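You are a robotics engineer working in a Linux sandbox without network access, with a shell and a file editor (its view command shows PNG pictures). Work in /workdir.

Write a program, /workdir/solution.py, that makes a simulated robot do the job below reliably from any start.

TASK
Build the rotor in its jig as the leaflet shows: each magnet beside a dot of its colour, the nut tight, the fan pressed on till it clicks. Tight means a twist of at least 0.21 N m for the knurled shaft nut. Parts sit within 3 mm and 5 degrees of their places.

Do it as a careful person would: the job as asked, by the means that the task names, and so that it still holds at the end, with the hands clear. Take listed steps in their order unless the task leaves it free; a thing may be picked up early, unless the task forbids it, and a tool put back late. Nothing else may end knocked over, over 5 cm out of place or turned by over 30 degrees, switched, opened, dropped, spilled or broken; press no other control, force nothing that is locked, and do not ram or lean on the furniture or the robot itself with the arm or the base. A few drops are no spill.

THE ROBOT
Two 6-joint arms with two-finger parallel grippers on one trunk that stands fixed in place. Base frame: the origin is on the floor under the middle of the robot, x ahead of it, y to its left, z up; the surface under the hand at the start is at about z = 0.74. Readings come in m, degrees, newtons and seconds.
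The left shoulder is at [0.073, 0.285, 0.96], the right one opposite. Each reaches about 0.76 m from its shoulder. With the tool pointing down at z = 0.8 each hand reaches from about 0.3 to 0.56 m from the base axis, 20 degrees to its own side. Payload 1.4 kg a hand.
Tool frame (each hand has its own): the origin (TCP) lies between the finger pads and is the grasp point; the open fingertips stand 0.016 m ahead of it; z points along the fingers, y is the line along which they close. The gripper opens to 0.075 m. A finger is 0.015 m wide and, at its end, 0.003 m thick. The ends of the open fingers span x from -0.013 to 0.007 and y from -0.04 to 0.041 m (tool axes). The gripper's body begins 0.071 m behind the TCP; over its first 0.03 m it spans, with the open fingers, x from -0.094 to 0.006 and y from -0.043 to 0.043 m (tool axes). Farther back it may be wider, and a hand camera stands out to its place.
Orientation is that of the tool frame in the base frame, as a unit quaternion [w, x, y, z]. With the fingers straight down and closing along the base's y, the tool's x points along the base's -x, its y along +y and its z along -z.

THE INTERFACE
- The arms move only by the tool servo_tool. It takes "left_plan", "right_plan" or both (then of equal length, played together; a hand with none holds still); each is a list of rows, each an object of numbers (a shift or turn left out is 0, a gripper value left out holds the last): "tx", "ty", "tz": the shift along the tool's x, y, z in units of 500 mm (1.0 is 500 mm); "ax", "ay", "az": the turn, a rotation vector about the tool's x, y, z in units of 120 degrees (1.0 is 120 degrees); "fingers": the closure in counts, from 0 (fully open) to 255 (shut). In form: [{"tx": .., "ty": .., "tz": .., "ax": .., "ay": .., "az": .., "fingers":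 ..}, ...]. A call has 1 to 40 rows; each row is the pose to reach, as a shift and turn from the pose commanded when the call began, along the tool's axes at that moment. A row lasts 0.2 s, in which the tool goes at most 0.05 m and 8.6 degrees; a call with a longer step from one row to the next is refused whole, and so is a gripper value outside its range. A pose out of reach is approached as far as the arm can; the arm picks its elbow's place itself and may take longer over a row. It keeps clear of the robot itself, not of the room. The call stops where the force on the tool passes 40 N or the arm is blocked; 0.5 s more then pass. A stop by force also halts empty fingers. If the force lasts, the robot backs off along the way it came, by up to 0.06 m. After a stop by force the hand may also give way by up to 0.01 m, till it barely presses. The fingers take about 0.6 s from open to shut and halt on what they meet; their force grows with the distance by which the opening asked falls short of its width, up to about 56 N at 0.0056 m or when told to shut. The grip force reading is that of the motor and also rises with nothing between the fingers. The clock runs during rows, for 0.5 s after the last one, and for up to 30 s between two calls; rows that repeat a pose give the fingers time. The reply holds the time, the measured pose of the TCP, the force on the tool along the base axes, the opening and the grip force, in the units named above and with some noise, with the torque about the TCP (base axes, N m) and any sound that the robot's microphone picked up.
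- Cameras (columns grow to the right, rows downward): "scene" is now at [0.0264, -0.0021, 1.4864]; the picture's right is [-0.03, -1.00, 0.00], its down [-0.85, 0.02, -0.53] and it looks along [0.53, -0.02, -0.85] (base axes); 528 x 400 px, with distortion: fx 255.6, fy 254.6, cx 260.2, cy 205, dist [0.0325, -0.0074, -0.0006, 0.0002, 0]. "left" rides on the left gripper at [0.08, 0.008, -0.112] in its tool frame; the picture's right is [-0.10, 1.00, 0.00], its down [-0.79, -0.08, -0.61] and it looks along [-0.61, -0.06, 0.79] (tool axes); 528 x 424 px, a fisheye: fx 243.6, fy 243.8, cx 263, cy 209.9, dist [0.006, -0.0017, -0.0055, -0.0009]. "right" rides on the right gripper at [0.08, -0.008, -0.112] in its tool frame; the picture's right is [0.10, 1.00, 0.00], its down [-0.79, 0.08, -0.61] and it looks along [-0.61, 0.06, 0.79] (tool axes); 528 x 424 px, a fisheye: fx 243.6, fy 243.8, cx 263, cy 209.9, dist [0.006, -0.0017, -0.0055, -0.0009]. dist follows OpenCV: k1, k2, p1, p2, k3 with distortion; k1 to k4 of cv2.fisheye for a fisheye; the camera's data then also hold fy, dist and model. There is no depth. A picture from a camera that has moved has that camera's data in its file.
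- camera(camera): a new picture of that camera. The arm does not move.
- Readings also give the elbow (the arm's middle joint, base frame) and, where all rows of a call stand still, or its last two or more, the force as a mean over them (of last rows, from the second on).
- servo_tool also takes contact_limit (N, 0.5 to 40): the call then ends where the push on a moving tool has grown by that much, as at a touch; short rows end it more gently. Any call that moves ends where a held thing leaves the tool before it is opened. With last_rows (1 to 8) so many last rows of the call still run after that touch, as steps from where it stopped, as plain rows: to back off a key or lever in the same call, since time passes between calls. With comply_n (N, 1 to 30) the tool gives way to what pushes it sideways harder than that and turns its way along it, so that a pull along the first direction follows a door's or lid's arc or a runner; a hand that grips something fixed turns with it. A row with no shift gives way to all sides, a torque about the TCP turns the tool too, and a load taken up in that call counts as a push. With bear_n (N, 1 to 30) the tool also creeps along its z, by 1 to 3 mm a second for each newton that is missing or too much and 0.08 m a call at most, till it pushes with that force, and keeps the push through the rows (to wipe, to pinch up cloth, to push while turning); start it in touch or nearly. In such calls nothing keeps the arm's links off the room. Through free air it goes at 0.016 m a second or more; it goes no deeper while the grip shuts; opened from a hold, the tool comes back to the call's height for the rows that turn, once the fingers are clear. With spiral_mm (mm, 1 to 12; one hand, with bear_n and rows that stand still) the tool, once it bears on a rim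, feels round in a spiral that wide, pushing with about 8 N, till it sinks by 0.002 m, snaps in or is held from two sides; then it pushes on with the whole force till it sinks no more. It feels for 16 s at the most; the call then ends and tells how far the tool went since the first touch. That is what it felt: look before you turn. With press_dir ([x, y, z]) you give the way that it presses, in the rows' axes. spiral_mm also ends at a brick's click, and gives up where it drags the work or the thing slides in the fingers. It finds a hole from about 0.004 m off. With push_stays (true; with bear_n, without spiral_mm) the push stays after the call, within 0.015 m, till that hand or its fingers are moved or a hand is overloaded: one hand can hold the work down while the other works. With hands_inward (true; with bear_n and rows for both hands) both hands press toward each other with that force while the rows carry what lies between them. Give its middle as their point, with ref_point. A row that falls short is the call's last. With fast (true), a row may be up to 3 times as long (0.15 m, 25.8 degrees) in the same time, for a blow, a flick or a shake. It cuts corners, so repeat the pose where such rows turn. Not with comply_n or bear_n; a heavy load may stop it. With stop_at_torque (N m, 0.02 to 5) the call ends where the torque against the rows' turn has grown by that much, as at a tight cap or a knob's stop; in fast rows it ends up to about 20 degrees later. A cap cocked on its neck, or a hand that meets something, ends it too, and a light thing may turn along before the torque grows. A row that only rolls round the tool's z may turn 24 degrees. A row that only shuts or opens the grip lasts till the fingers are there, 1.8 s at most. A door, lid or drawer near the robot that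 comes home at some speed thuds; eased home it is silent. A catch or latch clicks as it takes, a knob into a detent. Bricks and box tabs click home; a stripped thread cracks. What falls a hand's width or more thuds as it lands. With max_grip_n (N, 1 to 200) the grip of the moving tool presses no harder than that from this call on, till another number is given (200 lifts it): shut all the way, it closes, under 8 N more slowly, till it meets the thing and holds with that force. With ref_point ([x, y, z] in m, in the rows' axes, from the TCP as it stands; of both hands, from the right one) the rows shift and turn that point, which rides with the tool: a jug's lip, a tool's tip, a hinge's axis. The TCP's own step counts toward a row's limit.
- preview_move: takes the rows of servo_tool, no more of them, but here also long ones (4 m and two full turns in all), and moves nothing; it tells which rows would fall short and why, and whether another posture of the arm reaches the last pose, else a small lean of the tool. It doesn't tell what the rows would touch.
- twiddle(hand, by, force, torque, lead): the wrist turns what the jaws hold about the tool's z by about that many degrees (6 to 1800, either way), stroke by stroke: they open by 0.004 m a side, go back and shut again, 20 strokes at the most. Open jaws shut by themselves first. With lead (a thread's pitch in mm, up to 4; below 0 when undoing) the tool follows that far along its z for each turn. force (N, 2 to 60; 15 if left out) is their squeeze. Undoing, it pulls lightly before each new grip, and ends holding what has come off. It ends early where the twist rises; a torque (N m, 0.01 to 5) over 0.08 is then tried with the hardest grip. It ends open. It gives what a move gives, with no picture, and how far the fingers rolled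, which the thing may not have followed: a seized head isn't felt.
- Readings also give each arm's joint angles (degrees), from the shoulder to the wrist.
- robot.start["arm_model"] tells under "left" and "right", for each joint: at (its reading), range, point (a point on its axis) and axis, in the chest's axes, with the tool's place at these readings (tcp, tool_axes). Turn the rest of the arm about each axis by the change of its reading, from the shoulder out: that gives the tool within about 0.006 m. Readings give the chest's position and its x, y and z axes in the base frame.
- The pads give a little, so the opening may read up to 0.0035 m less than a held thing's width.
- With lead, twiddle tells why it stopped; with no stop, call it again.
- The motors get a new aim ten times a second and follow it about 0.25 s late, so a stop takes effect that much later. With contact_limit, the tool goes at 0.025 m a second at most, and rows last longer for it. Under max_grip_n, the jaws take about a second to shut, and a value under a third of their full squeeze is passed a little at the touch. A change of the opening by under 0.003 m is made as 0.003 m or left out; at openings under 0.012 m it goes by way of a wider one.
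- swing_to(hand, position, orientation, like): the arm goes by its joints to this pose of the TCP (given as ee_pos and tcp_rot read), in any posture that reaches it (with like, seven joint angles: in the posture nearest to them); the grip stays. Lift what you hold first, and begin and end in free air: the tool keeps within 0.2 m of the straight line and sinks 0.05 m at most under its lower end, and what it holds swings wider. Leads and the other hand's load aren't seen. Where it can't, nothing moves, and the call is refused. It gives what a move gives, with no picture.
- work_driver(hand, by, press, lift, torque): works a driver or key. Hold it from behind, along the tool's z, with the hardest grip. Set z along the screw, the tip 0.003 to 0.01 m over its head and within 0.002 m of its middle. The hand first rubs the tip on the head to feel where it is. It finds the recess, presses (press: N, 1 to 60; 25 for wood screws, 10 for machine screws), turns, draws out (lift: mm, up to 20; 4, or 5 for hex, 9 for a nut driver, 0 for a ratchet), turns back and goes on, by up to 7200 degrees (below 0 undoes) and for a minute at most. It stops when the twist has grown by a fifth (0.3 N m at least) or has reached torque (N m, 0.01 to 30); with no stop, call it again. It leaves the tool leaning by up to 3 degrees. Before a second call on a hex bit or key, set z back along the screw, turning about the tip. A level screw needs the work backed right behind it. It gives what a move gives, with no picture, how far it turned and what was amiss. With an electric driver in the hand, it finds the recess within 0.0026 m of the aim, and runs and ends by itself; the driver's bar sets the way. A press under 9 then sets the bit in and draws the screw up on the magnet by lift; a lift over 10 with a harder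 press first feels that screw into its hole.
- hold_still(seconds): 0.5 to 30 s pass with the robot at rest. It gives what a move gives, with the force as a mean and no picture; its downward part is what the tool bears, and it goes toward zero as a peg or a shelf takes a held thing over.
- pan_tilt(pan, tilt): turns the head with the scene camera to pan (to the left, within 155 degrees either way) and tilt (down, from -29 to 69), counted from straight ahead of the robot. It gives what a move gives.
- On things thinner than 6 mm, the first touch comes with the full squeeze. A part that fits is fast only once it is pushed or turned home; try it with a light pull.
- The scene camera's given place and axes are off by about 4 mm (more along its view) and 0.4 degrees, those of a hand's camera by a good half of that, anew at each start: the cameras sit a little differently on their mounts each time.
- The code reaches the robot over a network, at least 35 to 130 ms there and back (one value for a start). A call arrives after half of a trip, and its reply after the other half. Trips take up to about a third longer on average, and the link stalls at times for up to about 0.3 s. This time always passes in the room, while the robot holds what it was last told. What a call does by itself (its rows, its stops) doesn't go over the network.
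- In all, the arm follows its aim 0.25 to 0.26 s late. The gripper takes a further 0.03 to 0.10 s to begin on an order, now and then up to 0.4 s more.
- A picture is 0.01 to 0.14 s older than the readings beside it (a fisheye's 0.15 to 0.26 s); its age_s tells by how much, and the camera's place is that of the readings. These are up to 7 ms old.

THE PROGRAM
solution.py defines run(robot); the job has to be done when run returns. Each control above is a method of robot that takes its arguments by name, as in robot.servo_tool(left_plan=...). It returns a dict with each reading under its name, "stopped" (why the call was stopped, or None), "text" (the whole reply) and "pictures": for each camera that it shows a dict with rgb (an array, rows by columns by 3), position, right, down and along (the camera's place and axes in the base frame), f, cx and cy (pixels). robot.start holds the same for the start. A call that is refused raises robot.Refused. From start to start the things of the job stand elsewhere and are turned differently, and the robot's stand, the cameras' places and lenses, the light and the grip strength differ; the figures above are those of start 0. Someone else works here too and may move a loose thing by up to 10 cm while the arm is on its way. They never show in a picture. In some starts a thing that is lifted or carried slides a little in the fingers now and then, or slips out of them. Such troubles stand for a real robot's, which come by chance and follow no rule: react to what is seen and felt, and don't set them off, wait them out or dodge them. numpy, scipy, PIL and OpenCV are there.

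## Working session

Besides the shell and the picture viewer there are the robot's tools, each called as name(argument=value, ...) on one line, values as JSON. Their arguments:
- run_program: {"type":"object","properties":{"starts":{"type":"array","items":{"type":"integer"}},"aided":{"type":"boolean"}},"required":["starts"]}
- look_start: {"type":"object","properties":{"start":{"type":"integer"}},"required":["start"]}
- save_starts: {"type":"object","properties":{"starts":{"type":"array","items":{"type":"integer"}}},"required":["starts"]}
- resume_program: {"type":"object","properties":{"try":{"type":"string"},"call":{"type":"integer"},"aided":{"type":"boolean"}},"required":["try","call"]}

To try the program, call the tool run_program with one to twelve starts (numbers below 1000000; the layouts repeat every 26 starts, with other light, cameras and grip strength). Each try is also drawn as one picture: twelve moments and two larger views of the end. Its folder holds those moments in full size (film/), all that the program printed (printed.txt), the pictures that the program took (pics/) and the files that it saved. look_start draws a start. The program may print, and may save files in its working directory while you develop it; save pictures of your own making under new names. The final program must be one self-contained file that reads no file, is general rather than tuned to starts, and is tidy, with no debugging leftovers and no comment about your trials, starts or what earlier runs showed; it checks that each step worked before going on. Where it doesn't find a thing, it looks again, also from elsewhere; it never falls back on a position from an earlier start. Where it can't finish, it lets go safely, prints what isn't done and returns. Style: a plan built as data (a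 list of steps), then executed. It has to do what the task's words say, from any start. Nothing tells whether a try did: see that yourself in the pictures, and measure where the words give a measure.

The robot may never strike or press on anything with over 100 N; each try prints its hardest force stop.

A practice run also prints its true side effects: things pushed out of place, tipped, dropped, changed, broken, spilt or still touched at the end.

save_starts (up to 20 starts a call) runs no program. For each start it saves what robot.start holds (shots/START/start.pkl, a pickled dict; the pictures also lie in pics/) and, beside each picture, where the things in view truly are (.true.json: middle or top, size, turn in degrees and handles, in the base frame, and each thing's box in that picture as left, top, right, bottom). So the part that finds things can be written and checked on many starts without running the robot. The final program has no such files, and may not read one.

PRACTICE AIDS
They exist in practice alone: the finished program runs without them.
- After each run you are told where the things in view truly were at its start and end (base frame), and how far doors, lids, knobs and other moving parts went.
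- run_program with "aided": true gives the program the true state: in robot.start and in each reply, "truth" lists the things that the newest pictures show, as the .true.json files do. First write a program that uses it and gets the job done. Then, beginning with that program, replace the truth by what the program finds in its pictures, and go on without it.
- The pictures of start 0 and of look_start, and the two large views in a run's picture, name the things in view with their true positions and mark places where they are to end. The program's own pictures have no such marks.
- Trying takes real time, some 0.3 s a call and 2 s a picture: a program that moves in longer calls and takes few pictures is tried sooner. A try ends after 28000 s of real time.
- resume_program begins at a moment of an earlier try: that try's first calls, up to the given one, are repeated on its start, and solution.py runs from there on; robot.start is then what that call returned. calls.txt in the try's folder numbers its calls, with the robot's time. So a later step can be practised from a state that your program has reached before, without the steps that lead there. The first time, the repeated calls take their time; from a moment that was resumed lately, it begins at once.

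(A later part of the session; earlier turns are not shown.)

```bash
cd /workdir && sed -n 40,400p src/a_geom.py; cat src/b_vision.py
```

```text
def upright(x, y, z, yaw=0.0):
    return pose([x, y, z], turn(UP * yaw))


def inverse(T):
    return pose(-T[:3, 3] @ T[:3, :3], T[:3, :3].T)


def carry(T, points):
    return points @ T[:3, :3].T + T[:3, 3]


def nudged(T, step):
    """T shifted by step[:3] and turned about its own origin by step[3:], in the outer axes."""
    return pose(T[:3, 3] + step[:3], turn(step[3:]) @ T[:3, :3])


def shifted(T, shift):
    out = T.copy()
    out[..., :3, 3] += shift
    return out


def gap(T, goal):
    """The step with which nudged() takes T to goal."""
    return np.r_[goal[:3, 3] - T[:3, 3], Rotation.from_matrix(goal[:3, :3] @ T[:3, :3].T).as_rotvec()]


def swung(T, centre, angle):
    """T turned about the vertical through centre."""
    R = turn(UP * angle)
    return pose(centre + R @ (T[:3, 3] - centre), R @ T[:3, :3])


def yaw_of(T):
    return np.arctan2(T[1, 0] - T[0, 1], T[0, 0] + T[1, 1])


def tilt_of(T):
    return np.arccos(np.clip(T[2, 2], -1, 1))


def pitch_of(tool):
    return np.arccos(np.clip(-tool[..., 2, 2], -1, 1))


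def pointing(heading, pitch, roll=0.0):
    """Tool axes: the fingers swung up from straight down by pitch, toward heading."""
    return Rotation.from_euler("ZYZ", [heading, np.pi - pitch, roll]).as_matrix()


# ---------------------------------------------------------------- the arms' geometry

SHOULDER = {"left": np.array([0.06, 0.3, 0.96]), "right": np.array([0.06, -0.3, 0.96])}
SIDE = {"left": 1, "right": -1}
SHOULDER_OUT, UPPER_ARM, FOREARM, ELBOW_SET = 0.02, 0.264, 0.245, 0.06
WRIST, HAND, CRANK = 0.074, 0.1663, 0.044
JOINT_RANGE = DEG * np.array([[-148, 148], [-88, 118], [2, 175], [-88, 88], [2, 178], [-118, 118]])
HEELS = np.array([[-0.044, 0, -0.15, 1], [0.09, 0, -0.165, 1]])   # points behind the wrist and the hand's camera,
LEAST_X = np.array([0.24, 0.18])                                 # and how far ahead of the trunk they have to stay
MOUNT = {"left": pose([0.0795, 0.0078, -0.1117], turn([-0.4962, -0.5476, 1.6017])),
         "right": pose([0.0795, -0.0078, -0.1126], turn([-0.5334, -0.4835, 1.4152]))}


def forward(hand, q):
    """The tool's pose at the joint angles q, with each joint's axis and a point on it."""
    R, p = np.eye(3), SHOULDER[hand]
    links = [((0, 0, 1), (SHOULDER_OUT, 0, 0), 0), ((0, 1, 0), (0, 0, UPPER_ARM), 0),
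             ((0, 1, 0), (FOREARM, 0, ELBOW_SET), np.pi / 2), ((0, 1, 0), (WRIST, 0, 0), 0),
             ((0, 0, -1), (0, 0, 0), np.pi / 2), ((1, 0, 0), (HAND, 0, -CRANK), 0)]
    axes, points = [], []
    for angle, (axis, link, zero) in zip(q, links):
        axes.append(R @ axis)
        points.append(p)
        R = R @ cv2.Rodrigues(np.array(axis, float) * (angle - zero))[0]
        p = p + R @ link
    return pose(p, R @ np.array([[0, 0, 1], [0, 1, 0], [-1, 0, 0]])), np.array(axes), np.array(points)


def joints_for(hand, T, least_bend=0.0):
    """The joint angles for a tool pose or an array of them, and by how much the arm could stretch farther."""
    x, y, z, tcp = np.moveaxis(T[..., :3, :], (-1, -2), (0, 1))
    w = tcp - HAND * z - CRANK * x
    w = [w[i] - SHOULDER[hand][i] for i in range(3)]
    q1 = np.arctan2(w[1], w[0])
    c, s = np.cos(q1), np.sin(q1)
    dip = np.arctan2(-z[2], z[0] * c + z[1] * s)
    q5 = np.pi / 2 - np.arcsin(np.clip(z[1] * c - z[0] * s, -1, 1))
    under = -np.array([np.sin(dip) * c, np.sin(dip) * s, np.cos(dip)])
    out, high = np.hypot(w[0], w[1]) - SHOULDER_OUT - WRIST * np.cos(dip), w[2] + WRIST * np.sin(dip)
    fore, span = np.hypot(FOREARM, ELBOW_SET), np.hypot(out, high)
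    bend = np.arccos(np.clip((span ** 2 - UPPER_ARM ** 2 - fore ** 2) / (2 * UPPER_ARM * fore), -1, np.cos(least_bend)))
    q2 = np.arctan2(out, high) - np.arctan2(fore * np.sin(bend), UPPER_ARM + fore * np.cos(bend))
    q3 = bend + np.arctan2(ELBOW_SET, FOREARM)
    q6 = np.arctan2(-(y * under).sum(0), (x * under).sum(0))
    return np.stack([q1, q2, q3, dip + np.pi / 2 - q2 - q3, q5, q6], -1), UPPER_ARM + fore - span


def ease_of_reach(hand, T):
    """Room to the nearest limit of the arm, in mm of stretch, degrees of a joint or thirds of a mm to the trunk."""
    q, slack = joints_for(hand, T)
    room = np.minimum(slack, 3 * (T[..., 0, :] @ HEELS.T - LEAST_X).min(-1)) / MM
    return np.minimum(room, np.minimum(q - JOINT_RANGE[:, 0], JOINT_RANGE[:, 1] - q).min(-1) / DEG)


# ---------------------------------------------------------------- shapes, given in mm

COLOURS = {
    "table": (42, 80, 60), "plate": (58, 60, 62), "plate side": (24, 28, 28), "brass": (142, 114, 42),
    "brass side": (62, 52, 14), "white": (215, 210, 200), "hole": (14, 14, 12), "ivory": (192, 184, 166),
    "ivory side": (145, 142, 124), "red": (165, 44, 42), "blue": (46, 66, 140), "iron": (88, 90, 96),
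    "iron side": (22, 36, 31), "steel": (115, 119, 122), "steel side": (22, 38, 31), "orange": (175, 70, 30),
    "thread": (98, 103, 106), "chrome": (28, 56, 42), "finger": (50, 48, 46), "purple": (90, 70, 92),
    "brass hole": (34, 22, 2), "paper": (215, 210, 200),
}
COLOUR_INDEX = {name: i for i, name in enumerate(COLOURS)}


def dotted(a, b, step):
    """Points along the line from a to b, with its direction at each."""
    n = int(np.linalg.norm(b - a) / step + 0.6)
    return np.c_[a + np.outer(np.arange(1, n + 1) / (n + 1), b - a), np.tile(unit(b - a), (n, 1))]


class Drum:
    """An upright cylinder; without a side colour it is a painted disc."""

    def __init__(self, radius, low, high, top, side=None, at=(0, 0), outline=True):
        self.radius, self.low, self.high = radius * MM, low * MM, high * MM
        self.at, self.paint, self.outline = np.array(at) * MM, side is None, outline
        self.top, self.side = COLOUR_INDEX[top], COLOUR_INDEX[side or top]
        self.middle = np.r_[self.at, (self.low + self.high) / 2]
        self.bound = np.hypot(self.radius, (self.high - self.low) / 2)

    def raised(self, height):
        other = copy.copy(self)
        other.low, other.high, other.middle = self.low + height, self.high + height, self.middle + UP * height
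        return other

    def hit(self, eye, rays, up):
        """How far each ray goes to meet the body, and the colour there: what faces up has that of the top."""
        a, b = (self.low - eye[2]) / (rays[:, 2] + 1e-12), (self.high - eye[2]) / (rays[:, 2] + 1e-12)
        o, flat = eye[:2] - self.at, (rays[:, :2] ** 2).sum(1) + 1e-12
        middle = -(rays[:, :2] @ o) / flat
        square = middle ** 2 - (o @ o - self.radius ** 2) / flat
        half = np.sqrt(np.maximum(square, 0))
        near = np.maximum(np.minimum(a, b), middle - half)
        met = (square > 0) & (near > 0) & (near < np.minimum(np.maximum(a, b), middle + half))
        facing = np.where(near > middle - half, -np.sign(rays[:, 2]) * up[2],
                          (o @ up[:2] + near * (rays[:, :2] @ up[:2])) / self.radius)
        return np.where(met, near, np.inf), np.where(facing > 0.5, self.top, self.side)

    def edges(self, eye, step):
        a = np.linspace(0, 2 * np.pi, max(8, int(2 * np.pi * self.radius / step)), endpoint=False)
        rim = self.at + self.radius * np.c_[np.cos(a), np.sin(a)]
        found = [np.c_[rim, 0 * a + z, -np.sin(a), np.cos(a), 0 * a]
                 for z in ([self.high] if self.paint else [self.low, self.high])]
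        if not self.paint:
            o = eye[:2] - self.at
            spread = np.arccos(min(1.0, self.radius / np.linalg.norm(o)))
            for angle in np.arctan2(o[1], o[0]) + np.array([spread, -spread]):
                xy = self.at + self.radius * np.array([np.cos(angle), np.sin(angle)])
                found.append(dotted(np.r_[xy, self.low], np.r_[xy, self.high], step))
        return np.vstack(found)

    def distance(self, points):
        out = np.linalg.norm(points[:, :2] - self.at, axis=1) - self.radius
        over = np.maximum(self.low - points[:, 2], points[:, 2] - self.high)
        return np.hypot(np.maximum(out, 0), np.maximum(over, 0)) + np.minimum(np.maximum(out, over), 0)


class Block:
    """The convex body between two quadrangles; without a side colour it is a painted patch."""

    def __init__(self, corners, top, side=None, outline=True):
        self.corners, self.paint, self.outline = np.array(corners) * MM, side is None, outline
        planes = ConvexHull(self.corners).equations
        self.planes = planes[np.unique(planes.round(6) + 0.0, axis=0, return_index=True)[1]]
        self.top, self.side = COLOUR_INDEX[top], COLOUR_INDEX[side or top]
        self.middle = self.corners.mean(0)
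        self.bound = np.linalg.norm(self.corners - self.middle, axis=1).max()

    def raised(self, height):
        other = copy.copy(self)
        other.corners, other.middle = self.corners + UP * height, self.middle + UP * height
        other.planes = np.c_[self.planes[:, :3], self.planes[:, 3] - self.planes[:, 2] * height]
        return other

    def hit(self, eye, rays, up):
        slope = rays @ self.planes[:, :3].T + 1e-12
        t = -(self.planes[:, :3] @ eye + self.planes[:, 3]) / slope
        entering = np.where(slope < 0, t, -np.inf)
        near = entering.max(1)
        met = (near > 0) & (near < np.where(slope > 0, t, np.inf).min(1))
        facing = (self.planes[:, :3] @ up)[entering.argmax(1)]
        return np.where(met, near, np.inf), np.where(facing > 0.5, self.top, self.side)

    def edges(self, eye, step):
        pairs = [(4 + i, 4 + (i + 1) % 4) for i in range(4)]
        if not self.paint:
            pairs += [(i, (i + 1) % 4) for i in range(4)] + [(i, i + 4) for i in range(4)]
        return np.vstack([dotted(self.corners[a], self.corners[b], step) for a, b in pairs])

    def distance(self, points):
        return (points @ self.planes[:, :3].T + self.planes[:, 3]).max(1)


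def box(half, low, high, top, side=None, at=(0, 0), yaw=0.0, outline=True):
    plan = np.array([(1, 1), (-1, 1), (-1, -1), (1, -1)]) * half @ turn(UP * yaw)[:2, :2].T + at
    return Block([(*xy, z) for z in (low, high) for xy in plan], top, side, outline)


def disc(radius, z, colour, at=(0, 0)):
    return Drum(radius, z, z + 0.02, colour, at=at)


def patch(half, z, colour, at, yaw=0.0):
    return box(half, z, z + 0.04, colour, at=at, yaw=yaw)


def polar(radius, angle):
    return radius * np.array([np.cos(angle), np.sin(angle)])


# ---------------------------------------------------------------- the things; a white mark lies on a thing's -x

KEYED, BORED, MAGNETS = ("shaft", "core"), ("core", "ring", "nut", "fan"), ("red", "blue")
SLOT_RADIUS, DOT_RADIUS = 20.7, 12.6
SLOTS = [np.pi + k * np.pi / 3 for k in range(6)]
POCKETS = [(x, y) for y in (-24, 24) for x in (-47, 0, 47)]
POCKET_FLOOR = 5 * MM


def slot_shape(slot, colour):
    return patch((2.85, 8.55), 32 if colour == "hole" else 32.05, colour, polar(SLOT_RADIUS, SLOTS[slot]), SLOTS[slot])


def core_shapes(dots):
    """The core's body, its six slots, their dots, its bore and its mark."""
    return [Drum(28, 0, 32, "iron", "iron side"), *(slot_shape(slot, "hole") for slot in range(6)),
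            *(disc(3.5, 32, colour, polar(DOT_RADIUS, angle)) for angle, colour in zip(SLOTS, dots)),
            disc(6.4, 32, "hole"), patch((1.7, 4), 32, "white", (-7.3, 0))]


def finger_shapes(side):
    """A finger whose pad lies in y = 0, as slices of (z, front x, back x, thickness)."""
    slices = [(15.6, 5.9, -3.7, 2.8), (7.5, 6.5, -12, 4), (-4.5, 7, -20.7, 5.2), (-18.5, 7.6, -29.3, 8.4),
              (-32.5, 8.2, -46, 14), (-46.5, 8.8, -64, 19), (-60, 10, -94, 27)]
    rings = [[(front, 0, z), (front, side * thick, z), (back, side * thick * 0.6, z), (back, 0, z)]
             for z, front, back, thick in slices]
    return [Block(rings[i + 1] + rings[i], "finger", "finger", outline=i < 4) for i in range(len(rings) - 1)]


SHAPES = {
    "jig": [box((49.8, 60), 0, 10.6, "plate", "plate side"), Drum(21.5, 10.6, 37.5, "brass", "brass side"),
            disc(6.2, 37.5, "brass hole"), patch((7.8, 2.2), 37.5, "white", (-13.2, 0)),
            patch((4.75, 40.7), 10.6, "white", (-37.1, 0))],
    "stand": [box((35, 35), 0, 6.5, "ivory", "ivory side"), Drum(15.7, 6.5, 28, "ivory", "ivory side"),
              disc(6.5, 28, "hole")],
    "holder": [box((72, 42), 0, 4.5, "ivory", "ivory side")]
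    + [box((11, 5.5), 4.5, 15, "ivory", "ivory side", at, outline=False) for at in POCKETS],
    "shaft": [Drum(26.7, 32, 36.5, "brass", "brass side"), Drum(6, 0, 32, "steel", "chrome", outline=False),
              Drum(6, 36.5, 73, "steel", "brass", outline=False), Drum(6, 73, 96, "thread", "thread"),
              Drum(4.8, 96, 114, "thread", "chrome"), patch((9.8, 2.05), 36.5, "white", (-16.6, 0))],
    "core": core_shapes(["red", "blue"] * 3),
    "red": [box((2.5, 8), 0.3, 31.7, "red", "red")],
    "blue": [box((2.5, 8), 0.3, 31.7, "blue", "blue")],
    "ring": [Drum(27, 0, 3.7, "brass", "brass side"), Drum(14, 3.7, 13, "brass", "brass side"),
             disc(6.6, 13, "brass hole")],
    "nut": [Drum(14, 0, 12, "steel", "steel side"), disc(6.2, 12, "hole")],
    "fan": [Drum(27, 0, 15, "orange", "orange")],
    "rotor": [],
    "leaflet": [Block([(x, y, z) for front, z in ((-8, 0), (145, 255))
                       for x, y in ((front, -215), (front, 215), (160, 215), (160, -215))],
                      "paper", "paper", outline=False)],
}
FINGERS = {side: finger_shapes(side) for side in (1, -1)}
PALM = [box((54, 46), -95, -55, "finger", "finger", (-42, 0), outline=False),
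        Drum(32, -220, -95, "finger", "finger", (-44, 0), outline=False)]
CAMERA_ARM = [box((14, 21), -136, -106, "finger", "finger", (86, 0)),
              box((44, 9), -128, -114, "finger", "finger", (32, 0))]


# ---------------------------------------------------------------- pictures

def features(rgb):
    """Log brightness and two log colour ratios, whose steps don't depend on gain or cast."""
    mix = np.float32([[0.25, 1, 0.4], [0.35, -1, 0.4], [0.15, 0, -0.8]])
    return np.log(np.asarray(rgb, np.float32) + 14) @ mix


PALETTE = features(list(COLOURS.values()))
HEED = np.array([{"red": (0.15, 1, 0.5), "blue": (0.15, 0.25, 1)}.get(name, (1, 1, 1)) for name in COLOURS])
GAMMA = 1.9


class Picture:
    def __init__(self, data):
        self.rgb = np.asarray(data["rgb"], np.float32)
        self.f, self.scale = data["f"], np.array([data["f"], data.get("fy", data["f"])])
        self.centre, self.dist = np.array([data["cx"], data["cy"]]), np.array(data["dist"], float)
        self.fisheye = data["model"] == "fisheye"
        axes = np.array([data["right"], data["down"], data["along"]], float).T
        self.told = pose(data["position"], Rotation.from_matrix(axes).as_matrix())

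    def pixels(self, v):
        """Where directions, given in the camera's axes, fall in the picture."""
        k, x, y, z = self.dist, v[..., 0], v[..., 1], v[..., 2]
        if self.fisheye:
            r = np.hypot(x, y) + 1e-12
            t = np.arctan2(r, z)
            t2 = np.minimum(t * t, 1.5)
            s = t * (1 + t2 * (k[0] + t2 * (k[1] + t2 * (k[2] + t2 * k[3])))) / r
            x, y = x * s, y * s
        else:
            x, y = x / np.maximum(z, 1e-3), y / np.maximum(z, 1e-3)
            r2 = np.minimum(x * x + y * y, 3.0)
            s = 1 + r2 * (k[0] + r2 * (k[1] + r2 * k[4]))
            x, y = (x * s + 2 * k[2] * x * y + k[3] * (r2 + 2 * x * x),
                    y * s + k[2] * (r2 + 2 * y * y) + 2 * k[3] * x * y)
        return np.stack([x, y], -1) * self.scale + self.centre

    def directions(self, uv):
        n = (np.asarray(uv, float).reshape(-1, 1, 2) - self.centre) / self.scale
        undo = cv2.fisheye.undistortPoints if self.fisheye else cv2.undistortPoints
        n = undo(n, np.eye(3), self.dist)[:, 0]
        return unit(np.c_[n, np.ones(len(n))])

    def holds(self, uv):
        inside = ((uv > 4) & (uv < np.array(self.rgb.shape[1::-1]) - 5)).all(-1)
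        return inside & (np.linalg.norm(uv - self.centre, axis=-1) < (1.03 * self.f if self.fisheye else np.inf))

    def sample(self, v, image=None):
        uv = self.pixels(v).astype(np.float32)
        return cv2.remap(self.rgb if image is None else image, uv[..., 0], uv[..., 1], cv2.INTER_LINEAR,
                         borderMode=cv2.BORDER_REPLICATE)


def cast(scene, eye, rays):
    """Depth, colour and owner of what each ray meets in a scene of (shapes, pose) bodies."""
    depth, colour, owner = np.full(len(rays), np.inf), np.zeros(len(rays), int), np.full(len(rays), -1)
    for k, (shapes, T) in enumerate(scene):
        o, d = (eye - T[:3, 3]) @ T[:3, :3], rays @ T[:3, :3]
        for shape in shapes:
            to = shape.middle - o
            near = np.flatnonzero(to @ to - (d @ to) ** 2 < shape.bound ** 2)
            if len(near):
                t, c = shape.hit(o, d[near], T[2, :3])
                first = t < depth[near]
                depth[near[first]], colour[near[first]], owner[near[first]] = t[first], c[first], k
    return depth, colour, owner


class Outline:
    """Points on the edges that a camera should see, with the colour step expected across each."""

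    def __init__(self, scene, picture, camera, bodies, spacing=3.5):
        self.picture, self.camera, eye = picture, camera, camera[:3, 3]
        found = [np.zeros((0, 7))]
        for k in bodies:
            shapes, T = scene[k]
            local = (eye - T[:3, 3]) @ T[:3, :3]
            step = np.linalg.norm(local - shapes[0].middle) * spacing / picture.f
            e = np.vstack([shape.edges(local, step) for shape in shapes
                           if shape.outline and (not shape.paint or abs(unit(local - shape.middle)[2]) > 0.22)])
            found.append(np.c_[carry(T, e[:, :3]), e[:, 3:] @ T[:3, :3].T, np.full(len(e), k)])
        e = np.vstack(found)
        e = e[picture.holds(picture.pixels((e[:, :3] - eye) @ camera[:3, :3]))]
        distance = np.linalg.norm(e[:, :3] - eye, axis=1)
        ray = (e[:, :3] - eye) / distance[:, None]
        normal = unit(np.cross(ray, e[:, 3:6]))
        beside = [unit(ray + s * normal / picture.f) for s in (-1, 0, 1)]
        depth, colour, owner = (a.reshape(3, -1) for a in cast(scene, eye, np.vstack(beside)))
        step = PALETTE[colour[2]] - PALETTE[colour[0]]
        heed = np.minimum(HEED[colour[0]], HEED[colour[2]])
        shown = (depth[1] > distance - 1.2 * MM) & (depth.min(0) > distance - 12 * MM)
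        shaded = (e[:, 2] < TABLE + 1.5 * MM) & (heed[:, 0] == 1)
        keep = shown & ~shaded & (np.linalg.norm(step * heed, axis=1) > 0.2)
        heed[:, 0] = np.minimum(heed[:, 0], np.clip(2.2 - 3 * np.linalg.norm(step[:, 1:], axis=1), 0.2, 1))
        self.point, self.body, self.step, self.heed = e[keep, :3], e[keep, 6].astype(int), step[keep], heed[keep]
        self.ray, self.normal, self.distance = ray[keep], normal[keep], distance[keep]
        self.outward = (owner[0, keep] == self.body) * 1.0 - (owner[2, keep] == self.body)

    def likeness(self, change):
        """How well rows of colour changes resemble each point's step; where hues differ, shade hardly counts."""
        step, change = self.step * self.heed, change * self.heed[:, None]
        size = np.linalg.norm(step, axis=1)[:, None]
        way = (step / size)[:, None]
        along = (change * way).sum(-1)
        return np.clip((along - 0.7 * np.linalg.norm(change - along[..., None] * way, axis=-1)) / size, 0, None)

    def measure(self, reach):
        """For each point the offset in pixels to the best edge within reach, and that edge's quality."""
        s = np.arange(-reach - 2, reach + 2.01, 0.5)
        rays = self.ray[:, None] + self.normal[:, None] * (s / self.picture.f)[:, None]
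        rgb = self.picture.sample(rays @ self.camera[:3, :3])
        F = features(rgb)
        like = self.likeness(F[:, 4:] - F[:, :-4])
        peak = (like[:, 1:-1] >= like[:, :-2]) & (like[:, 1:-1] > like[:, 2:])
        merit = peak * np.minimum(like[:, 1:-1], 0.6) * np.exp(-0.5 * (s[3:-3] / reach) ** 2)
        row, at = np.arange(len(rgb))[:, None], merit.argmax(1)[:, None] + 3
        light = rgb ** GAMMA
        level = (light * unit(light[row, at + 3] - light[row, at - 3])).sum(-1)
        slope, window = np.gradient(level, axis=1), np.arange(-2, 3)
        at = np.clip(at - 2 + slope[row, at + window].argmax(1)[:, None], 2, len(s) - 3)
        weight = np.maximum(slope[row, at + window] - 0.3 * slope[row, at], 0) + 1e-6
        return (weight * s[at + window]).sum(1) / weight.sum(1), merit.max(1)

    def scores(self, moves, blur):
        """The mean likeness of the outline after each of several rigid moves in the room."""
        image = cv2.GaussianBlur(features(self.picture.rgb), (0, 0), blur)
        across = self.normal * (self.distance * (0.4 + 1.1 * blur) / self.picture.f)[:, None]
        out = []
        for chunk in np.array_split(moves, len(moves) // 500 + 1):
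            M = inverse(self.camera) @ chunk
            a, b = (self.picture.sample(np.tensordot(p, M[:, :3, :3], (1, 2)) + M[:, :3, 3], image)
                    for p in (self.point - across, self.point + across))
            out.append(np.minimum(self.likeness(b - a), 0.4).mean(0))
        return np.concatenate(out) / 0.4

    def lever(self, centre):
        """Pixels by which the points move across their edges per step of a body turning about centre."""
        scale = self.picture.f / self.distance
        return np.c_[self.normal, np.cross(self.point - centre, self.normal)] * scale[:, None]
```

```bash
cd /workdir && cat src/c_world.py src/d_find.py
```

```text
# ---------------------------------------------------------------- what is known about the room

def spread(x, y, z, tip_x, tip_y, yaw):
    """Standard deviations of a pose, given in mm and degrees."""
    return np.r_[np.array([x, y, z]) * MM, np.array([tip_x, tip_y, yaw]) * DEG]


PLAY = DEG * np.array([0.14, 0.14, 0.17, 0.22, 0.22, 0.22])
BLOOM = 0.3   # pixels by which a body may look larger or smaller in a picture
CREEP = spread(0.05, 0.05, 0, 0, 0, 0.1)
FAIR_SHARE, GOOD_SHARE = 0.33, 0.47


class Thing:
    """A rigid thing, whose pose is counted from the base or from the hand that holds it."""

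    def __init__(self, kind, states):
        self.kind, self.shapes, self.states = kind, SHAPES[kind], states
        self.base, self.hand, self.upset = np.eye(4), None, False


class World:
    """A Kalman filter over the errors of the joints and cameras and over the poses of all things."""

    def __init__(self):
        self.mean, self.cover, self.things, self.spare = np.zeros(0), np.zeros((0, 0)), [], []
        self.offset = {hand: self.allot([2 * DEG] * 6) for hand in HANDS}
        self.sag = {hand: self.allot([0, 3 * DEG, 3 * DEG, 3 * DEG, 0, 0] + np.full(6, 1e-4)) for hand in HANDS}
        self.play = {hand: self.allot(PLAY) for hand in HANDS}
        self.mount = {hand: self.allot(spread(2, 1.5, 2.5, 0.2, 0.2, 0.2)) for hand in HANDS}
        self.head = self.allot(spread(3, 3, 4, 0.4, 0.4, 0.4))
        self.joints, self.width = {}, {}

    def allot(self, sigma):
        first = len(self.mean)
        self.mean = np.r_[self.mean, np.zeros(6)]
        self.cover = np.pad(self.cover, (0, 6))
        self.cover[first:, first:] = np.diag(np.square(sigma))
        return slice(first, first + 6)

    def add(self, kind, T, sigma):
        thing = Thing(kind, self.spare.pop() if self.spare else self.allot(sigma))
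        self.things.append(thing)
        self.put(thing, T, sigma)
        return thing

    def remove(self, thing):
        """Give up a thing; the next one to be added gets its states."""
        self.things.remove(thing)
        self.spare.append(thing.states)

    def put(self, thing, T, sigma, hand=None, about=None):
        """Forget where a thing was: it is now at T, and rides with hand if one is named."""
        thing.hand, thing.base = hand, inverse(self.tool(hand)) @ T if hand else T
        self.mean[thing.states], self.cover[thing.states], self.cover[:, thing.states] = 0, 0, 0
        self.doubt(thing, sigma, about)

    def doubt(self, thing, sigma, about=None):
        """Allow for an unknown move of a thing, along and about the axes of the pose about."""
        if about is not None and thing.hand:
            about = inverse(self.tool(thing.hand)) @ about
        about = pose(thing.base[:3, 3]) if about is None else about
        root = np.kron(np.eye(2), about[:3, :3])
        root[:3, 3:] = np.cross(about[:3, :3].T, thing.base[:3, 3] - about[:3, 3]).T
        self.cover[thing.states, thing.states] += root * np.square(sigma) @ root.T

    def loosen(self, states, sigma):
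        self.cover[states, states] += np.diag(np.square(sigma))

    def note(self, hand, reading):
        """Take in a new reading of the tool's pose; the play of a joint is forgotten as it turns."""
        q = joints_for(hand, reading)[0]
        travel = np.abs(q - self.joints.get(hand, q))
        kept = np.exp(-(travel + 0.3 * travel.mean()) / (8 * DEG))
        play = self.play[hand]
        self.mean[play] *= kept
        self.cover[play] *= kept[:, None]
        self.cover[:, play] *= kept
        self.loosen(play, PLAY * np.sqrt(1 - kept ** 2))
        self.joints[hand] = q

    def slope(self, hand, q):
        """How the true joint angles exceed the read ones, per unit of each state."""
        T, axes, points = forward(hand, q)
        weight = np.cross(carry(T, np.array([-0.044, 0, -0.11])) - points, -UP)
        out = np.zeros((6, len(self.mean)))
        out[:, self.offset[hand]] = out[:, self.play[hand]] = np.eye(6)
        out[:, self.sag[hand]] = np.diag((weight * axes).sum(1))
        return out

    def reading_for(self, hand, T):
        """The pose that the arm reads when its tool truly is at T."""
        q = joints_for(hand, T)[0]
        return forward(hand, q - self.slope(hand, q) @ self.mean)[0]

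    def place(self, hand, base, states, x):
        """The pose of something at the states x, and its steps per unit of each state."""
        T, J, axes = base if states is None else nudged(base, x[states]), np.zeros((6, len(x))), np.eye(3)
        if hand:
            slope = self.slope(hand, self.joints[hand])
            tool, joint_axes, points = forward(hand, self.joints[hand] + slope @ x)
            T, axes = tool @ T, tool[:3, :3]
            J = np.c_[np.cross(joint_axes, T[:3, 3] - points), joint_axes].T @ slope
        if states is not None:
            J[:, states] = np.kron(np.eye(2), axes)
        return T, J

    def tool(self, hand):
        return self.place(hand, np.eye(4), None, self.mean)[0]

    def pose(self, thing):
        return self.place(thing.hand, thing.base, thing.states, self.mean)[0]

    def camera(self, name, picture, x):
        if name == "scene":
            return self.place(None, picture.told, self.head, x)
        return self.place(name, MOUNT[name], self.mount[name], x)

    def bodies(self, x):
        """Shapes, pose and steps of all things, and then of each hand's two fingers and palm."""
        out = [(thing.shapes, *self.place(thing.hand, thing.base, thing.states, x)) for thing in self.things]
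        for hand in HANDS:
            for shapes, side in ((FINGERS[1], 1), (FINGERS[-1], -1), (PALM, 0)):
                out.append((shapes, *self.place(hand, pose([0, side * self.width[hand] / 2, 0]), None, x)))
        return out

    def scene(self, *but):
        left_out = [self.things.index(thing) for thing in but]
        return [body[:2] for k, body in enumerate(self.bodies(self.mean)) if k not in left_out]

    def standing(self, *but):
        return [(thing.shapes, thing.base) for thing in self.things if not thing.hand and thing not in but]

    def view(self, name, picture):
        return View(picture, self.camera(name, picture, self.mean)[0])

    def outline(self, name, picture, chosen, x):
        """The outline of the chosen bodies, and the pixels by which it moves per unit of each state."""
        bodies, (camera, steps) = self.bodies(x), self.camera(name, picture, x)
        outline = Outline([body[:2] for body in bodies], picture, camera, chosen)
        J = -outline.lever(camera[:3, 3]) @ steps
        for k in chosen:
            mine = outline.body == k
            J[mine] += outline.lever(bodies[k][1][:3, 3])[mine] @ bodies[k][2]
        return outline, J

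    def search(self, name, picture, chosen, x, cover):
        """Draw likely states at random, ever nearer the best so far, till the outline lies on edges."""
        outline, J = self.outline(name, picture, chosen, x)
        if len(J) < 12:
            return x
        values, vectors = np.linalg.eigh(cover)
        root = vectors * np.sqrt(np.maximum(values, 0))
        values, ways = np.linalg.eigh((J @ root).T @ (J @ root) / len(J))
        root, pixels = root @ ways[:, :-7:-1], np.sqrt(np.maximum(values[:-7:-1], 1e-12))
        width, random = 1.3 * pixels, np.random.default_rng(0)
        bodies, (camera, steps) = self.bodies(x), self.camera(name, picture, x)
        centre, own = bodies[chosen[0]][1][:3, 3], bodies[chosen[0]][2] * (len(chosen) == 1)
        relative = own - np.r_[steps[:3] + np.cross(steps[3:].T, centre - camera[:3, 3]).T, steps[3:]]
        best = np.zeros((1, 6))
        while width[0] > 1.2:
            draws = np.repeat(best, 3000 // len(best) if width[0] > 6 else 600 // len(best), 0)
            draws[1:] += random.normal(size=draws[1:].shape) * width / pixels
            step = draws @ (relative @ root).T
            pivot = camera[:3, 3] if len(chosen) > 1 else centre
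            moves = np.tile(np.eye(4), (len(step), 1, 1))
            moves[:, :3, :3] = turn(step[:, 3:])
            moves[:, :3, 3] = step[:, :3] + np.cross(step[:, 3:], pivot - centre) + pivot - moves[:, :3, :3] @ pivot
            score = outline.scores(moves, np.clip(width[0] / 5, 0.8, 3)) - 0.002 * (draws ** 2).sum(1)
            best, width = draws[np.argsort(-score)[:6]], np.minimum(width, width[0] / 3.5)
        return x + root @ best[0]

    def refine(self, name, picture, chosen, x, reaches):
        """Fit the states, and each body's bloom, to the edges near the outline.

        Gives the states, their covariance and the share of each body's outline that was met."""
        size, blooms = len(x), len(chosen)
        prior = block_diag(np.linalg.inv(self.cover), np.eye(blooms) / BLOOM ** 2)
        for reach in reaches:
            outline, J = self.outline(name, picture, chosen, x)
            if not len(J):
                return self.mean, self.cover, {}
            offset, quality = outline.measure(reach)
            J = np.c_[J, outline.outward[:, None] * (outline.body[:, None] == chosen)]
            count = np.bincount(outline.body)[outline.body]
            trust, step = (quality > 0.15) / (0.3 + count / 150), np.zeros(size + blooms)
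            for scale in (1.0, 0.5, 0.25, 0.25):
                weight = trust / (1 + ((offset - J @ step) / (scale * reach)) ** 2)
                info = prior + J.T @ (J * weight[:, None])
                step = np.linalg.solve(info, J.T @ (weight * offset) + prior[:, :size] @ (self.mean - x))
            x = x + step[:size]
        met = (quality > 0.15) & (np.abs(offset - J @ step) < 0.9)
        shares = {k: met[outline.body == k].mean() for k in chosen if (outline.body == k).sum() >= 10}
        return x, np.linalg.inv(info)[:size, :size], shares

    def observe(self, name, picture, fingers=False):
        """Learn from a picture. Gives, for each thing in view, the share of its outline that was met."""
        if name != "scene":
            self.note(name, picture.told @ inverse(MOUNT[name]))
        for thing in self.things:
            self.loosen(thing.states, CREEP)
        eye = self.camera(name, picture, self.mean)[0][:3, 3]
        near = [k for k, thing in enumerate(self.things) if thing.kind != "leaflet"
                and np.linalg.norm(self.pose(thing)[:3, 3] - eye) < (1.5 if name == "scene" else 0.5)]
        steady = sorted((k for k in near if not self.things[k].hand), key=lambda k: self.things[k].kind != "jig")
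        x = self.search(name, picture, steady, self.mean, self.cover) if len(steady) > 1 else self.mean
        for k in near:
            own = np.zeros_like(self.cover)
            states = self.things[k].states
            own[states, states] = self.cover[states, states]
            if np.trace(own[states, states][:3, :3]) > (0.8 * MM) ** 2 or self.things[k].hand:
                x = self.search(name, picture, [k], x, own)
        if fingers:
            first = len(self.things) + 3 * HANDS.index(name)
            near += [first, first + 1]
        x, cover, shares = self.refine(name, picture, near, x, (8, 5, 3, 2) if fingers else (4, 3, 2))
        good = [k for k in shares if shares[k] > FAIR_SHARE]
        if len(good) < len(shares):
            x, cover, _ = self.refine(name, picture, good, x, (2,))
        self.mean, self.cover = x, (cover + cover.T) / 2
        for thing in self.things:
            thing.base, self.mean[thing.states] = nudged(thing.base, x[thing.states]), 0
        return {self.things[k]: share for k, share in shares.items() if k < len(self.things)}


# ---------------------------------------------------------------- finding things in a picture

def lying(foot, height, tip, roll=0):
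    """The pose of a toppled part whose foot points along x, from mm and degrees."""
    return pose(np.array([foot, 0, height]) * MM, Rotation.from_euler("YZ", [-tip, roll], degrees=True).as_matrix())


BENCH = np.array([[0.22, -0.58], [0.92, 0.58]])
STANDING, FLAT, ON_EDGE = np.eye(4), lying(16, 2.5, 90), lying(16, 8, 90, 90)
ON_TIP, ON_STUB = lying(55, 35.9, 106), lying(48, 4.8, 57)
ON_RIM = {"core": lying(16, 28, 90), "nut": lying(6, 14, 90), "fan": lying(7.5, 27, 90)}
LEANING = lying(2, 48, 74)   # the ring can't stand on its rim; let go like this, it tips onto its foot
OVERTURNED = {"core": lying(0, 32, 180), "ring": lying(0, 13, 180), "fan": lying(0, 15, 180)}
HALF_TURN, FULL_TURN = DEG * np.arange(-90, 90, 15), DEG * np.arange(0, 360, 15)
Look = namedtuple("Look", "shapes lie yaws onward", defaults=[STANDING, [0], STANDING])
LOOKS = {   # the ways in which a thing may stand or lie, the turns at which to seek it so, and how to lay it next
    **{kind: [Look(SHAPES[kind])] for kind in ("jig", "stand")},
    **{colour: [Look(SHAPES[colour], lie, HALF_TURN) for lie in (STANDING, FLAT, ON_EDGE)] for colour in MAGNETS},
    "shaft": [Look(SHAPES["shaft"][:-1]), *(Look(SHAPES["shaft"][:-1], lie, FULL_TURN) for lie in (ON_TIP, ON_STUB))],
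    "core": [Look([SHAPES["core"][0], disc(24, 32, "plate"), disc(17, 32.1, "iron"), disc(6.4, 32.2, "hole")]),
             Look(SHAPES["core"][:1], ON_RIM["core"], HALF_TURN),
             Look(SHAPES["core"][:1], OVERTURNED["core"], [], ON_RIM["core"])],
    "ring": [Look(SHAPES["ring"]), Look(SHAPES["ring"], OVERTURNED["ring"], [], LEANING)],
    "nut": [Look(SHAPES["nut"]), Look(SHAPES["nut"], ON_RIM["nut"], HALF_TURN)],
    "fan": [Look(SHAPES["fan"]), Look(SHAPES["fan"], ON_RIM["fan"], HALF_TURN),
            Look(SHAPES["fan"], OVERTURNED["fan"], [], ON_RIM["fan"])],
    "holder": [Look(SHAPES["holder"] + [box((8, 2.5), 15, 37, "purple", "purple", at, outline=False) for at in POCKETS],
                    yaws=DEG * np.arange(-174, 1, 6))],
}
PLAIN = ("plate", "plate side", "white", "ivory", "ivory side")
Fit = namedtuple("Fit", "likeness pose shapes")
NO_FIT = Fit(0.0, None, None)


class View:
    """A picture from a known place, with the spot on the bench that lies behind each pixel."""

    def __init__(self, picture, camera):
        self.picture, self.camera, self.eye = picture, camera, camera[:3, 3]
        uv = np.dstack(np.meshgrid(*map(np.arange, picture.rgb.shape[1::-1])))
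        self.rays = (picture.directions(uv) @ camera[:3, :3].T).reshape(picture.rgb.shape)
        self.ground = self.level(self.rays, TABLE)
        self.bench = ((self.ground > BENCH[0]) & (self.ground < BENCH[1])).all(-1) & picture.holds(uv)
        self.colours = features(picture.rgb)
        green = self.bench & (self.colours[..., 1] < -0.25)
        self.colours -= np.median(self.colours[green], axis=0) if green.any() else PALETTE[0]

    def level(self, rays, z):
        return self.eye[:2] + rays[..., :2] * (z - self.eye[2]) / np.minimum(rays[..., 2:], -1e-6)

    def pixel(self, points):
        return self.picture.pixels((points - self.eye) @ self.camera[:3, :3])

    def window(self, shapes, T, margin):
        """The rows and columns that hold a body."""
        corners = np.array([s.middle + s.bound * way for s in shapes for way in np.r_[np.eye(3), -np.eye(3)]])
        uv = self.pixel(carry(T, corners))
        low, high = np.maximum(uv.min(0) - margin, 0).astype(int), np.maximum(uv.max(0) + margin + 1, 0).astype(int)
        return slice(low[1], high[1]), slice(low[0], high[0])

    def render(self, scene, window):
        """The colours, less the bench's, and the owners that a scene would give in a window."""
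        rays = self.rays[window]
        _, colour, owner = cast(scene, self.eye, rays.reshape(-1, 3))
        return (PALETTE - PALETTE[0])[colour].reshape(rays.shape), owner.reshape(rays.shape[:2])

    def blank(self, scene):
        """Paint over what a scene explains; whatever lies on the jig's plate or on a holder stays."""
        expected = cast(scene, self.eye, self.rays.reshape(-1, 3))[1].reshape(self.bench.shape)
        square = np.ones((3, 3))
        covered = cv2.dilate(np.uint8(expected > 0), square)
        odd = covered.copy()
        for name, index in list(COLOUR_INDEX.items())[1:]:
            there = expected == index
            if there.any():
                unlike = np.linalg.norm(self.colours - np.median(self.colours[there], axis=0), axis=-1) > 0.33
                odd &= (cv2.dilate(np.uint8(there), square) == 0) | unlike & (name in PLAIN)
        self.colours[(covered > cv2.morphologyEx(odd, cv2.MORPH_OPEN, square)) | ~self.bench] = 0

    def keep(self, colour):
        """Paint over all but what has the hue of a colour."""
        own, heed = PALETTE[COLOUR_INDEX[colour]] - PALETTE[0], HEED[COLOUR_INDEX[colour]] * [0, 1, 1]
        alike = np.linalg.norm((self.colours - own) * heed, axis=-1, keepdims=True) < 0.45 * np.linalg.norm(own * heed)
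        self.colours = alike * own.astype(np.float32)

    def leaflet(self):
        """The leaflet's pose, from the lower edge of the largest bright patch."""
        bright = (self.bench & (self.colours[..., 0] > 0.45)).astype(np.uint8)
        _, labels, stats, _ = cv2.connectedComponentsWithStats(bright)
        sheet = labels == 1 + stats[1:, cv2.CC_STAT_AREA].argmax()
        columns = np.flatnonzero(sheet.any(0))
        x, y = self.ground[len(sheet) - 1 - sheet[::-1, columns].argmax(0), columns].T
        slope, start = siegelslopes(x, y)
        ends = y[np.abs(start + slope * y - x) < 10 * MM]
        middle = (ends.min() + ends.max()) / 2
        return upright(start + slope * middle, middle, TABLE, -np.arctan(slope))

    def patches(self):
        """Middle and half size, in pixels, of each patch that isn't of the bench's colour."""
        odd = self.bench & (np.linalg.norm(cv2.blur(self.colours, (2, 2)) * [0.7, 1, 0.7], axis=-1) > 0.33)
        joined = cv2.morphologyEx(odd.astype(np.uint8), cv2.MORPH_CLOSE, np.ones((3, 3)))
        _, _, stats, _ = cv2.connectedComponentsWithStats(joined)
        return [(s[:2] + s[2:4] // 2, s[2:4] // 2) for s in stats[1:] if s[4] >= 12]

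    def match(self, shapes, T, reach):
        """Slide the looks of a body over the picture; gives the best fit."""
        rows, columns = self.window(shapes, T, 3)
        template, owner = self.render([(shapes, T)], (rows, columns))
        if not (owner >= 0).any():
            return Fit(0.0, T, shapes)
        template = cv2.GaussianBlur(template, (0, 0), 0.8)
        mask = cv2.dilate((owner >= 0).astype(np.float32), np.ones((5, 5)))
        padded = np.pad(self.colours, ((reach[1],) * 2, (reach[0],) * 2, (0, 0)))
        area = padded[rows.start:, columns.start:][:len(mask) + 2 * reach[1], :mask.shape[1] + 2 * reach[0]]
        own = (template ** 2).sum()
        energy = cv2.matchTemplate((area ** 2).sum(-1), mask, cv2.TM_CCORR)
        likeness = 2 * cv2.matchTemplate(area, template, cv2.TM_CCORR) / (own + energy)
        _, best, _, at = cv2.minMaxLoc(likeness)
        middle = carry(T, shapes[0].middle)
        ray = self.picture.directions(self.pixel(middle) + at - reach)[0] @ self.camera[:3, :3].T
        return Fit(best, shifted(T, np.r_[self.level(ray, middle[2]) - middle[:2], 0]), shapes)

    def find(self, looks):
        """The best fit of each of several kinds of thing, given with their looks; no two are in the same place."""
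        kinds, places, fits = list(looks), [], []
        for (u, v), half in self.patches():
            for kind in kinds:
                fit = max((self.match(look.shapes, upright(*self.ground[v, u], TABLE, yaw) @ look.lie, half + 6)
                           for look in looks[kind] for yaw in look.yaws), key=lambda fit: fit.likeness)
                at = self.pixel(carry(fit.pose, fit.shapes[0].middle))
                place = next((i for i, other in enumerate(places) if np.linalg.norm(at - other) < 7), len(places))
                places[place:place + 1] = [at]
                fits.append((kind, place, fit))
        table = {(kind, place): fit for kind, place, fit in sorted(fits, key=lambda entry: entry[2].likeness)}
        rows = [[table.get((kind, place), NO_FIT) for place in range(len(places) + len(kinds))] for kind in kinds]
        picks = linear_sum_assignment([[fit.likeness for fit in row] for row in rows], maximize=True)[1]
        return {kind: row[pick] for kind, row, pick in zip(kinds, rows, picks)}

    def choose(self, scenes, window):
        """For each of several scenes, how badly it explains the pixels on which they differ."""
        looks = np.array([cv2.GaussianBlur(self.render(scene, window)[0], (0, 0), 0.7) for scene in scenes])
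        differ = looks.std(0).sum(-1) > 0.02
        error = self.colours[window][differ] - looks[:, differ]
        error -= np.median(error, axis=(0, 1))
        return np.minimum((error ** 2).sum(-1), 1.5).sum(1)

    def sample(self, points):
        return self.picture.sample(((points - self.eye) @ self.camera[:3, :3])[None], self.colours)[0]

    def tints(self, points):
        """How much redder and how much bluer than the bench each point looks."""
        return self.sample(points)[:, 1:] * [1, -1]
```

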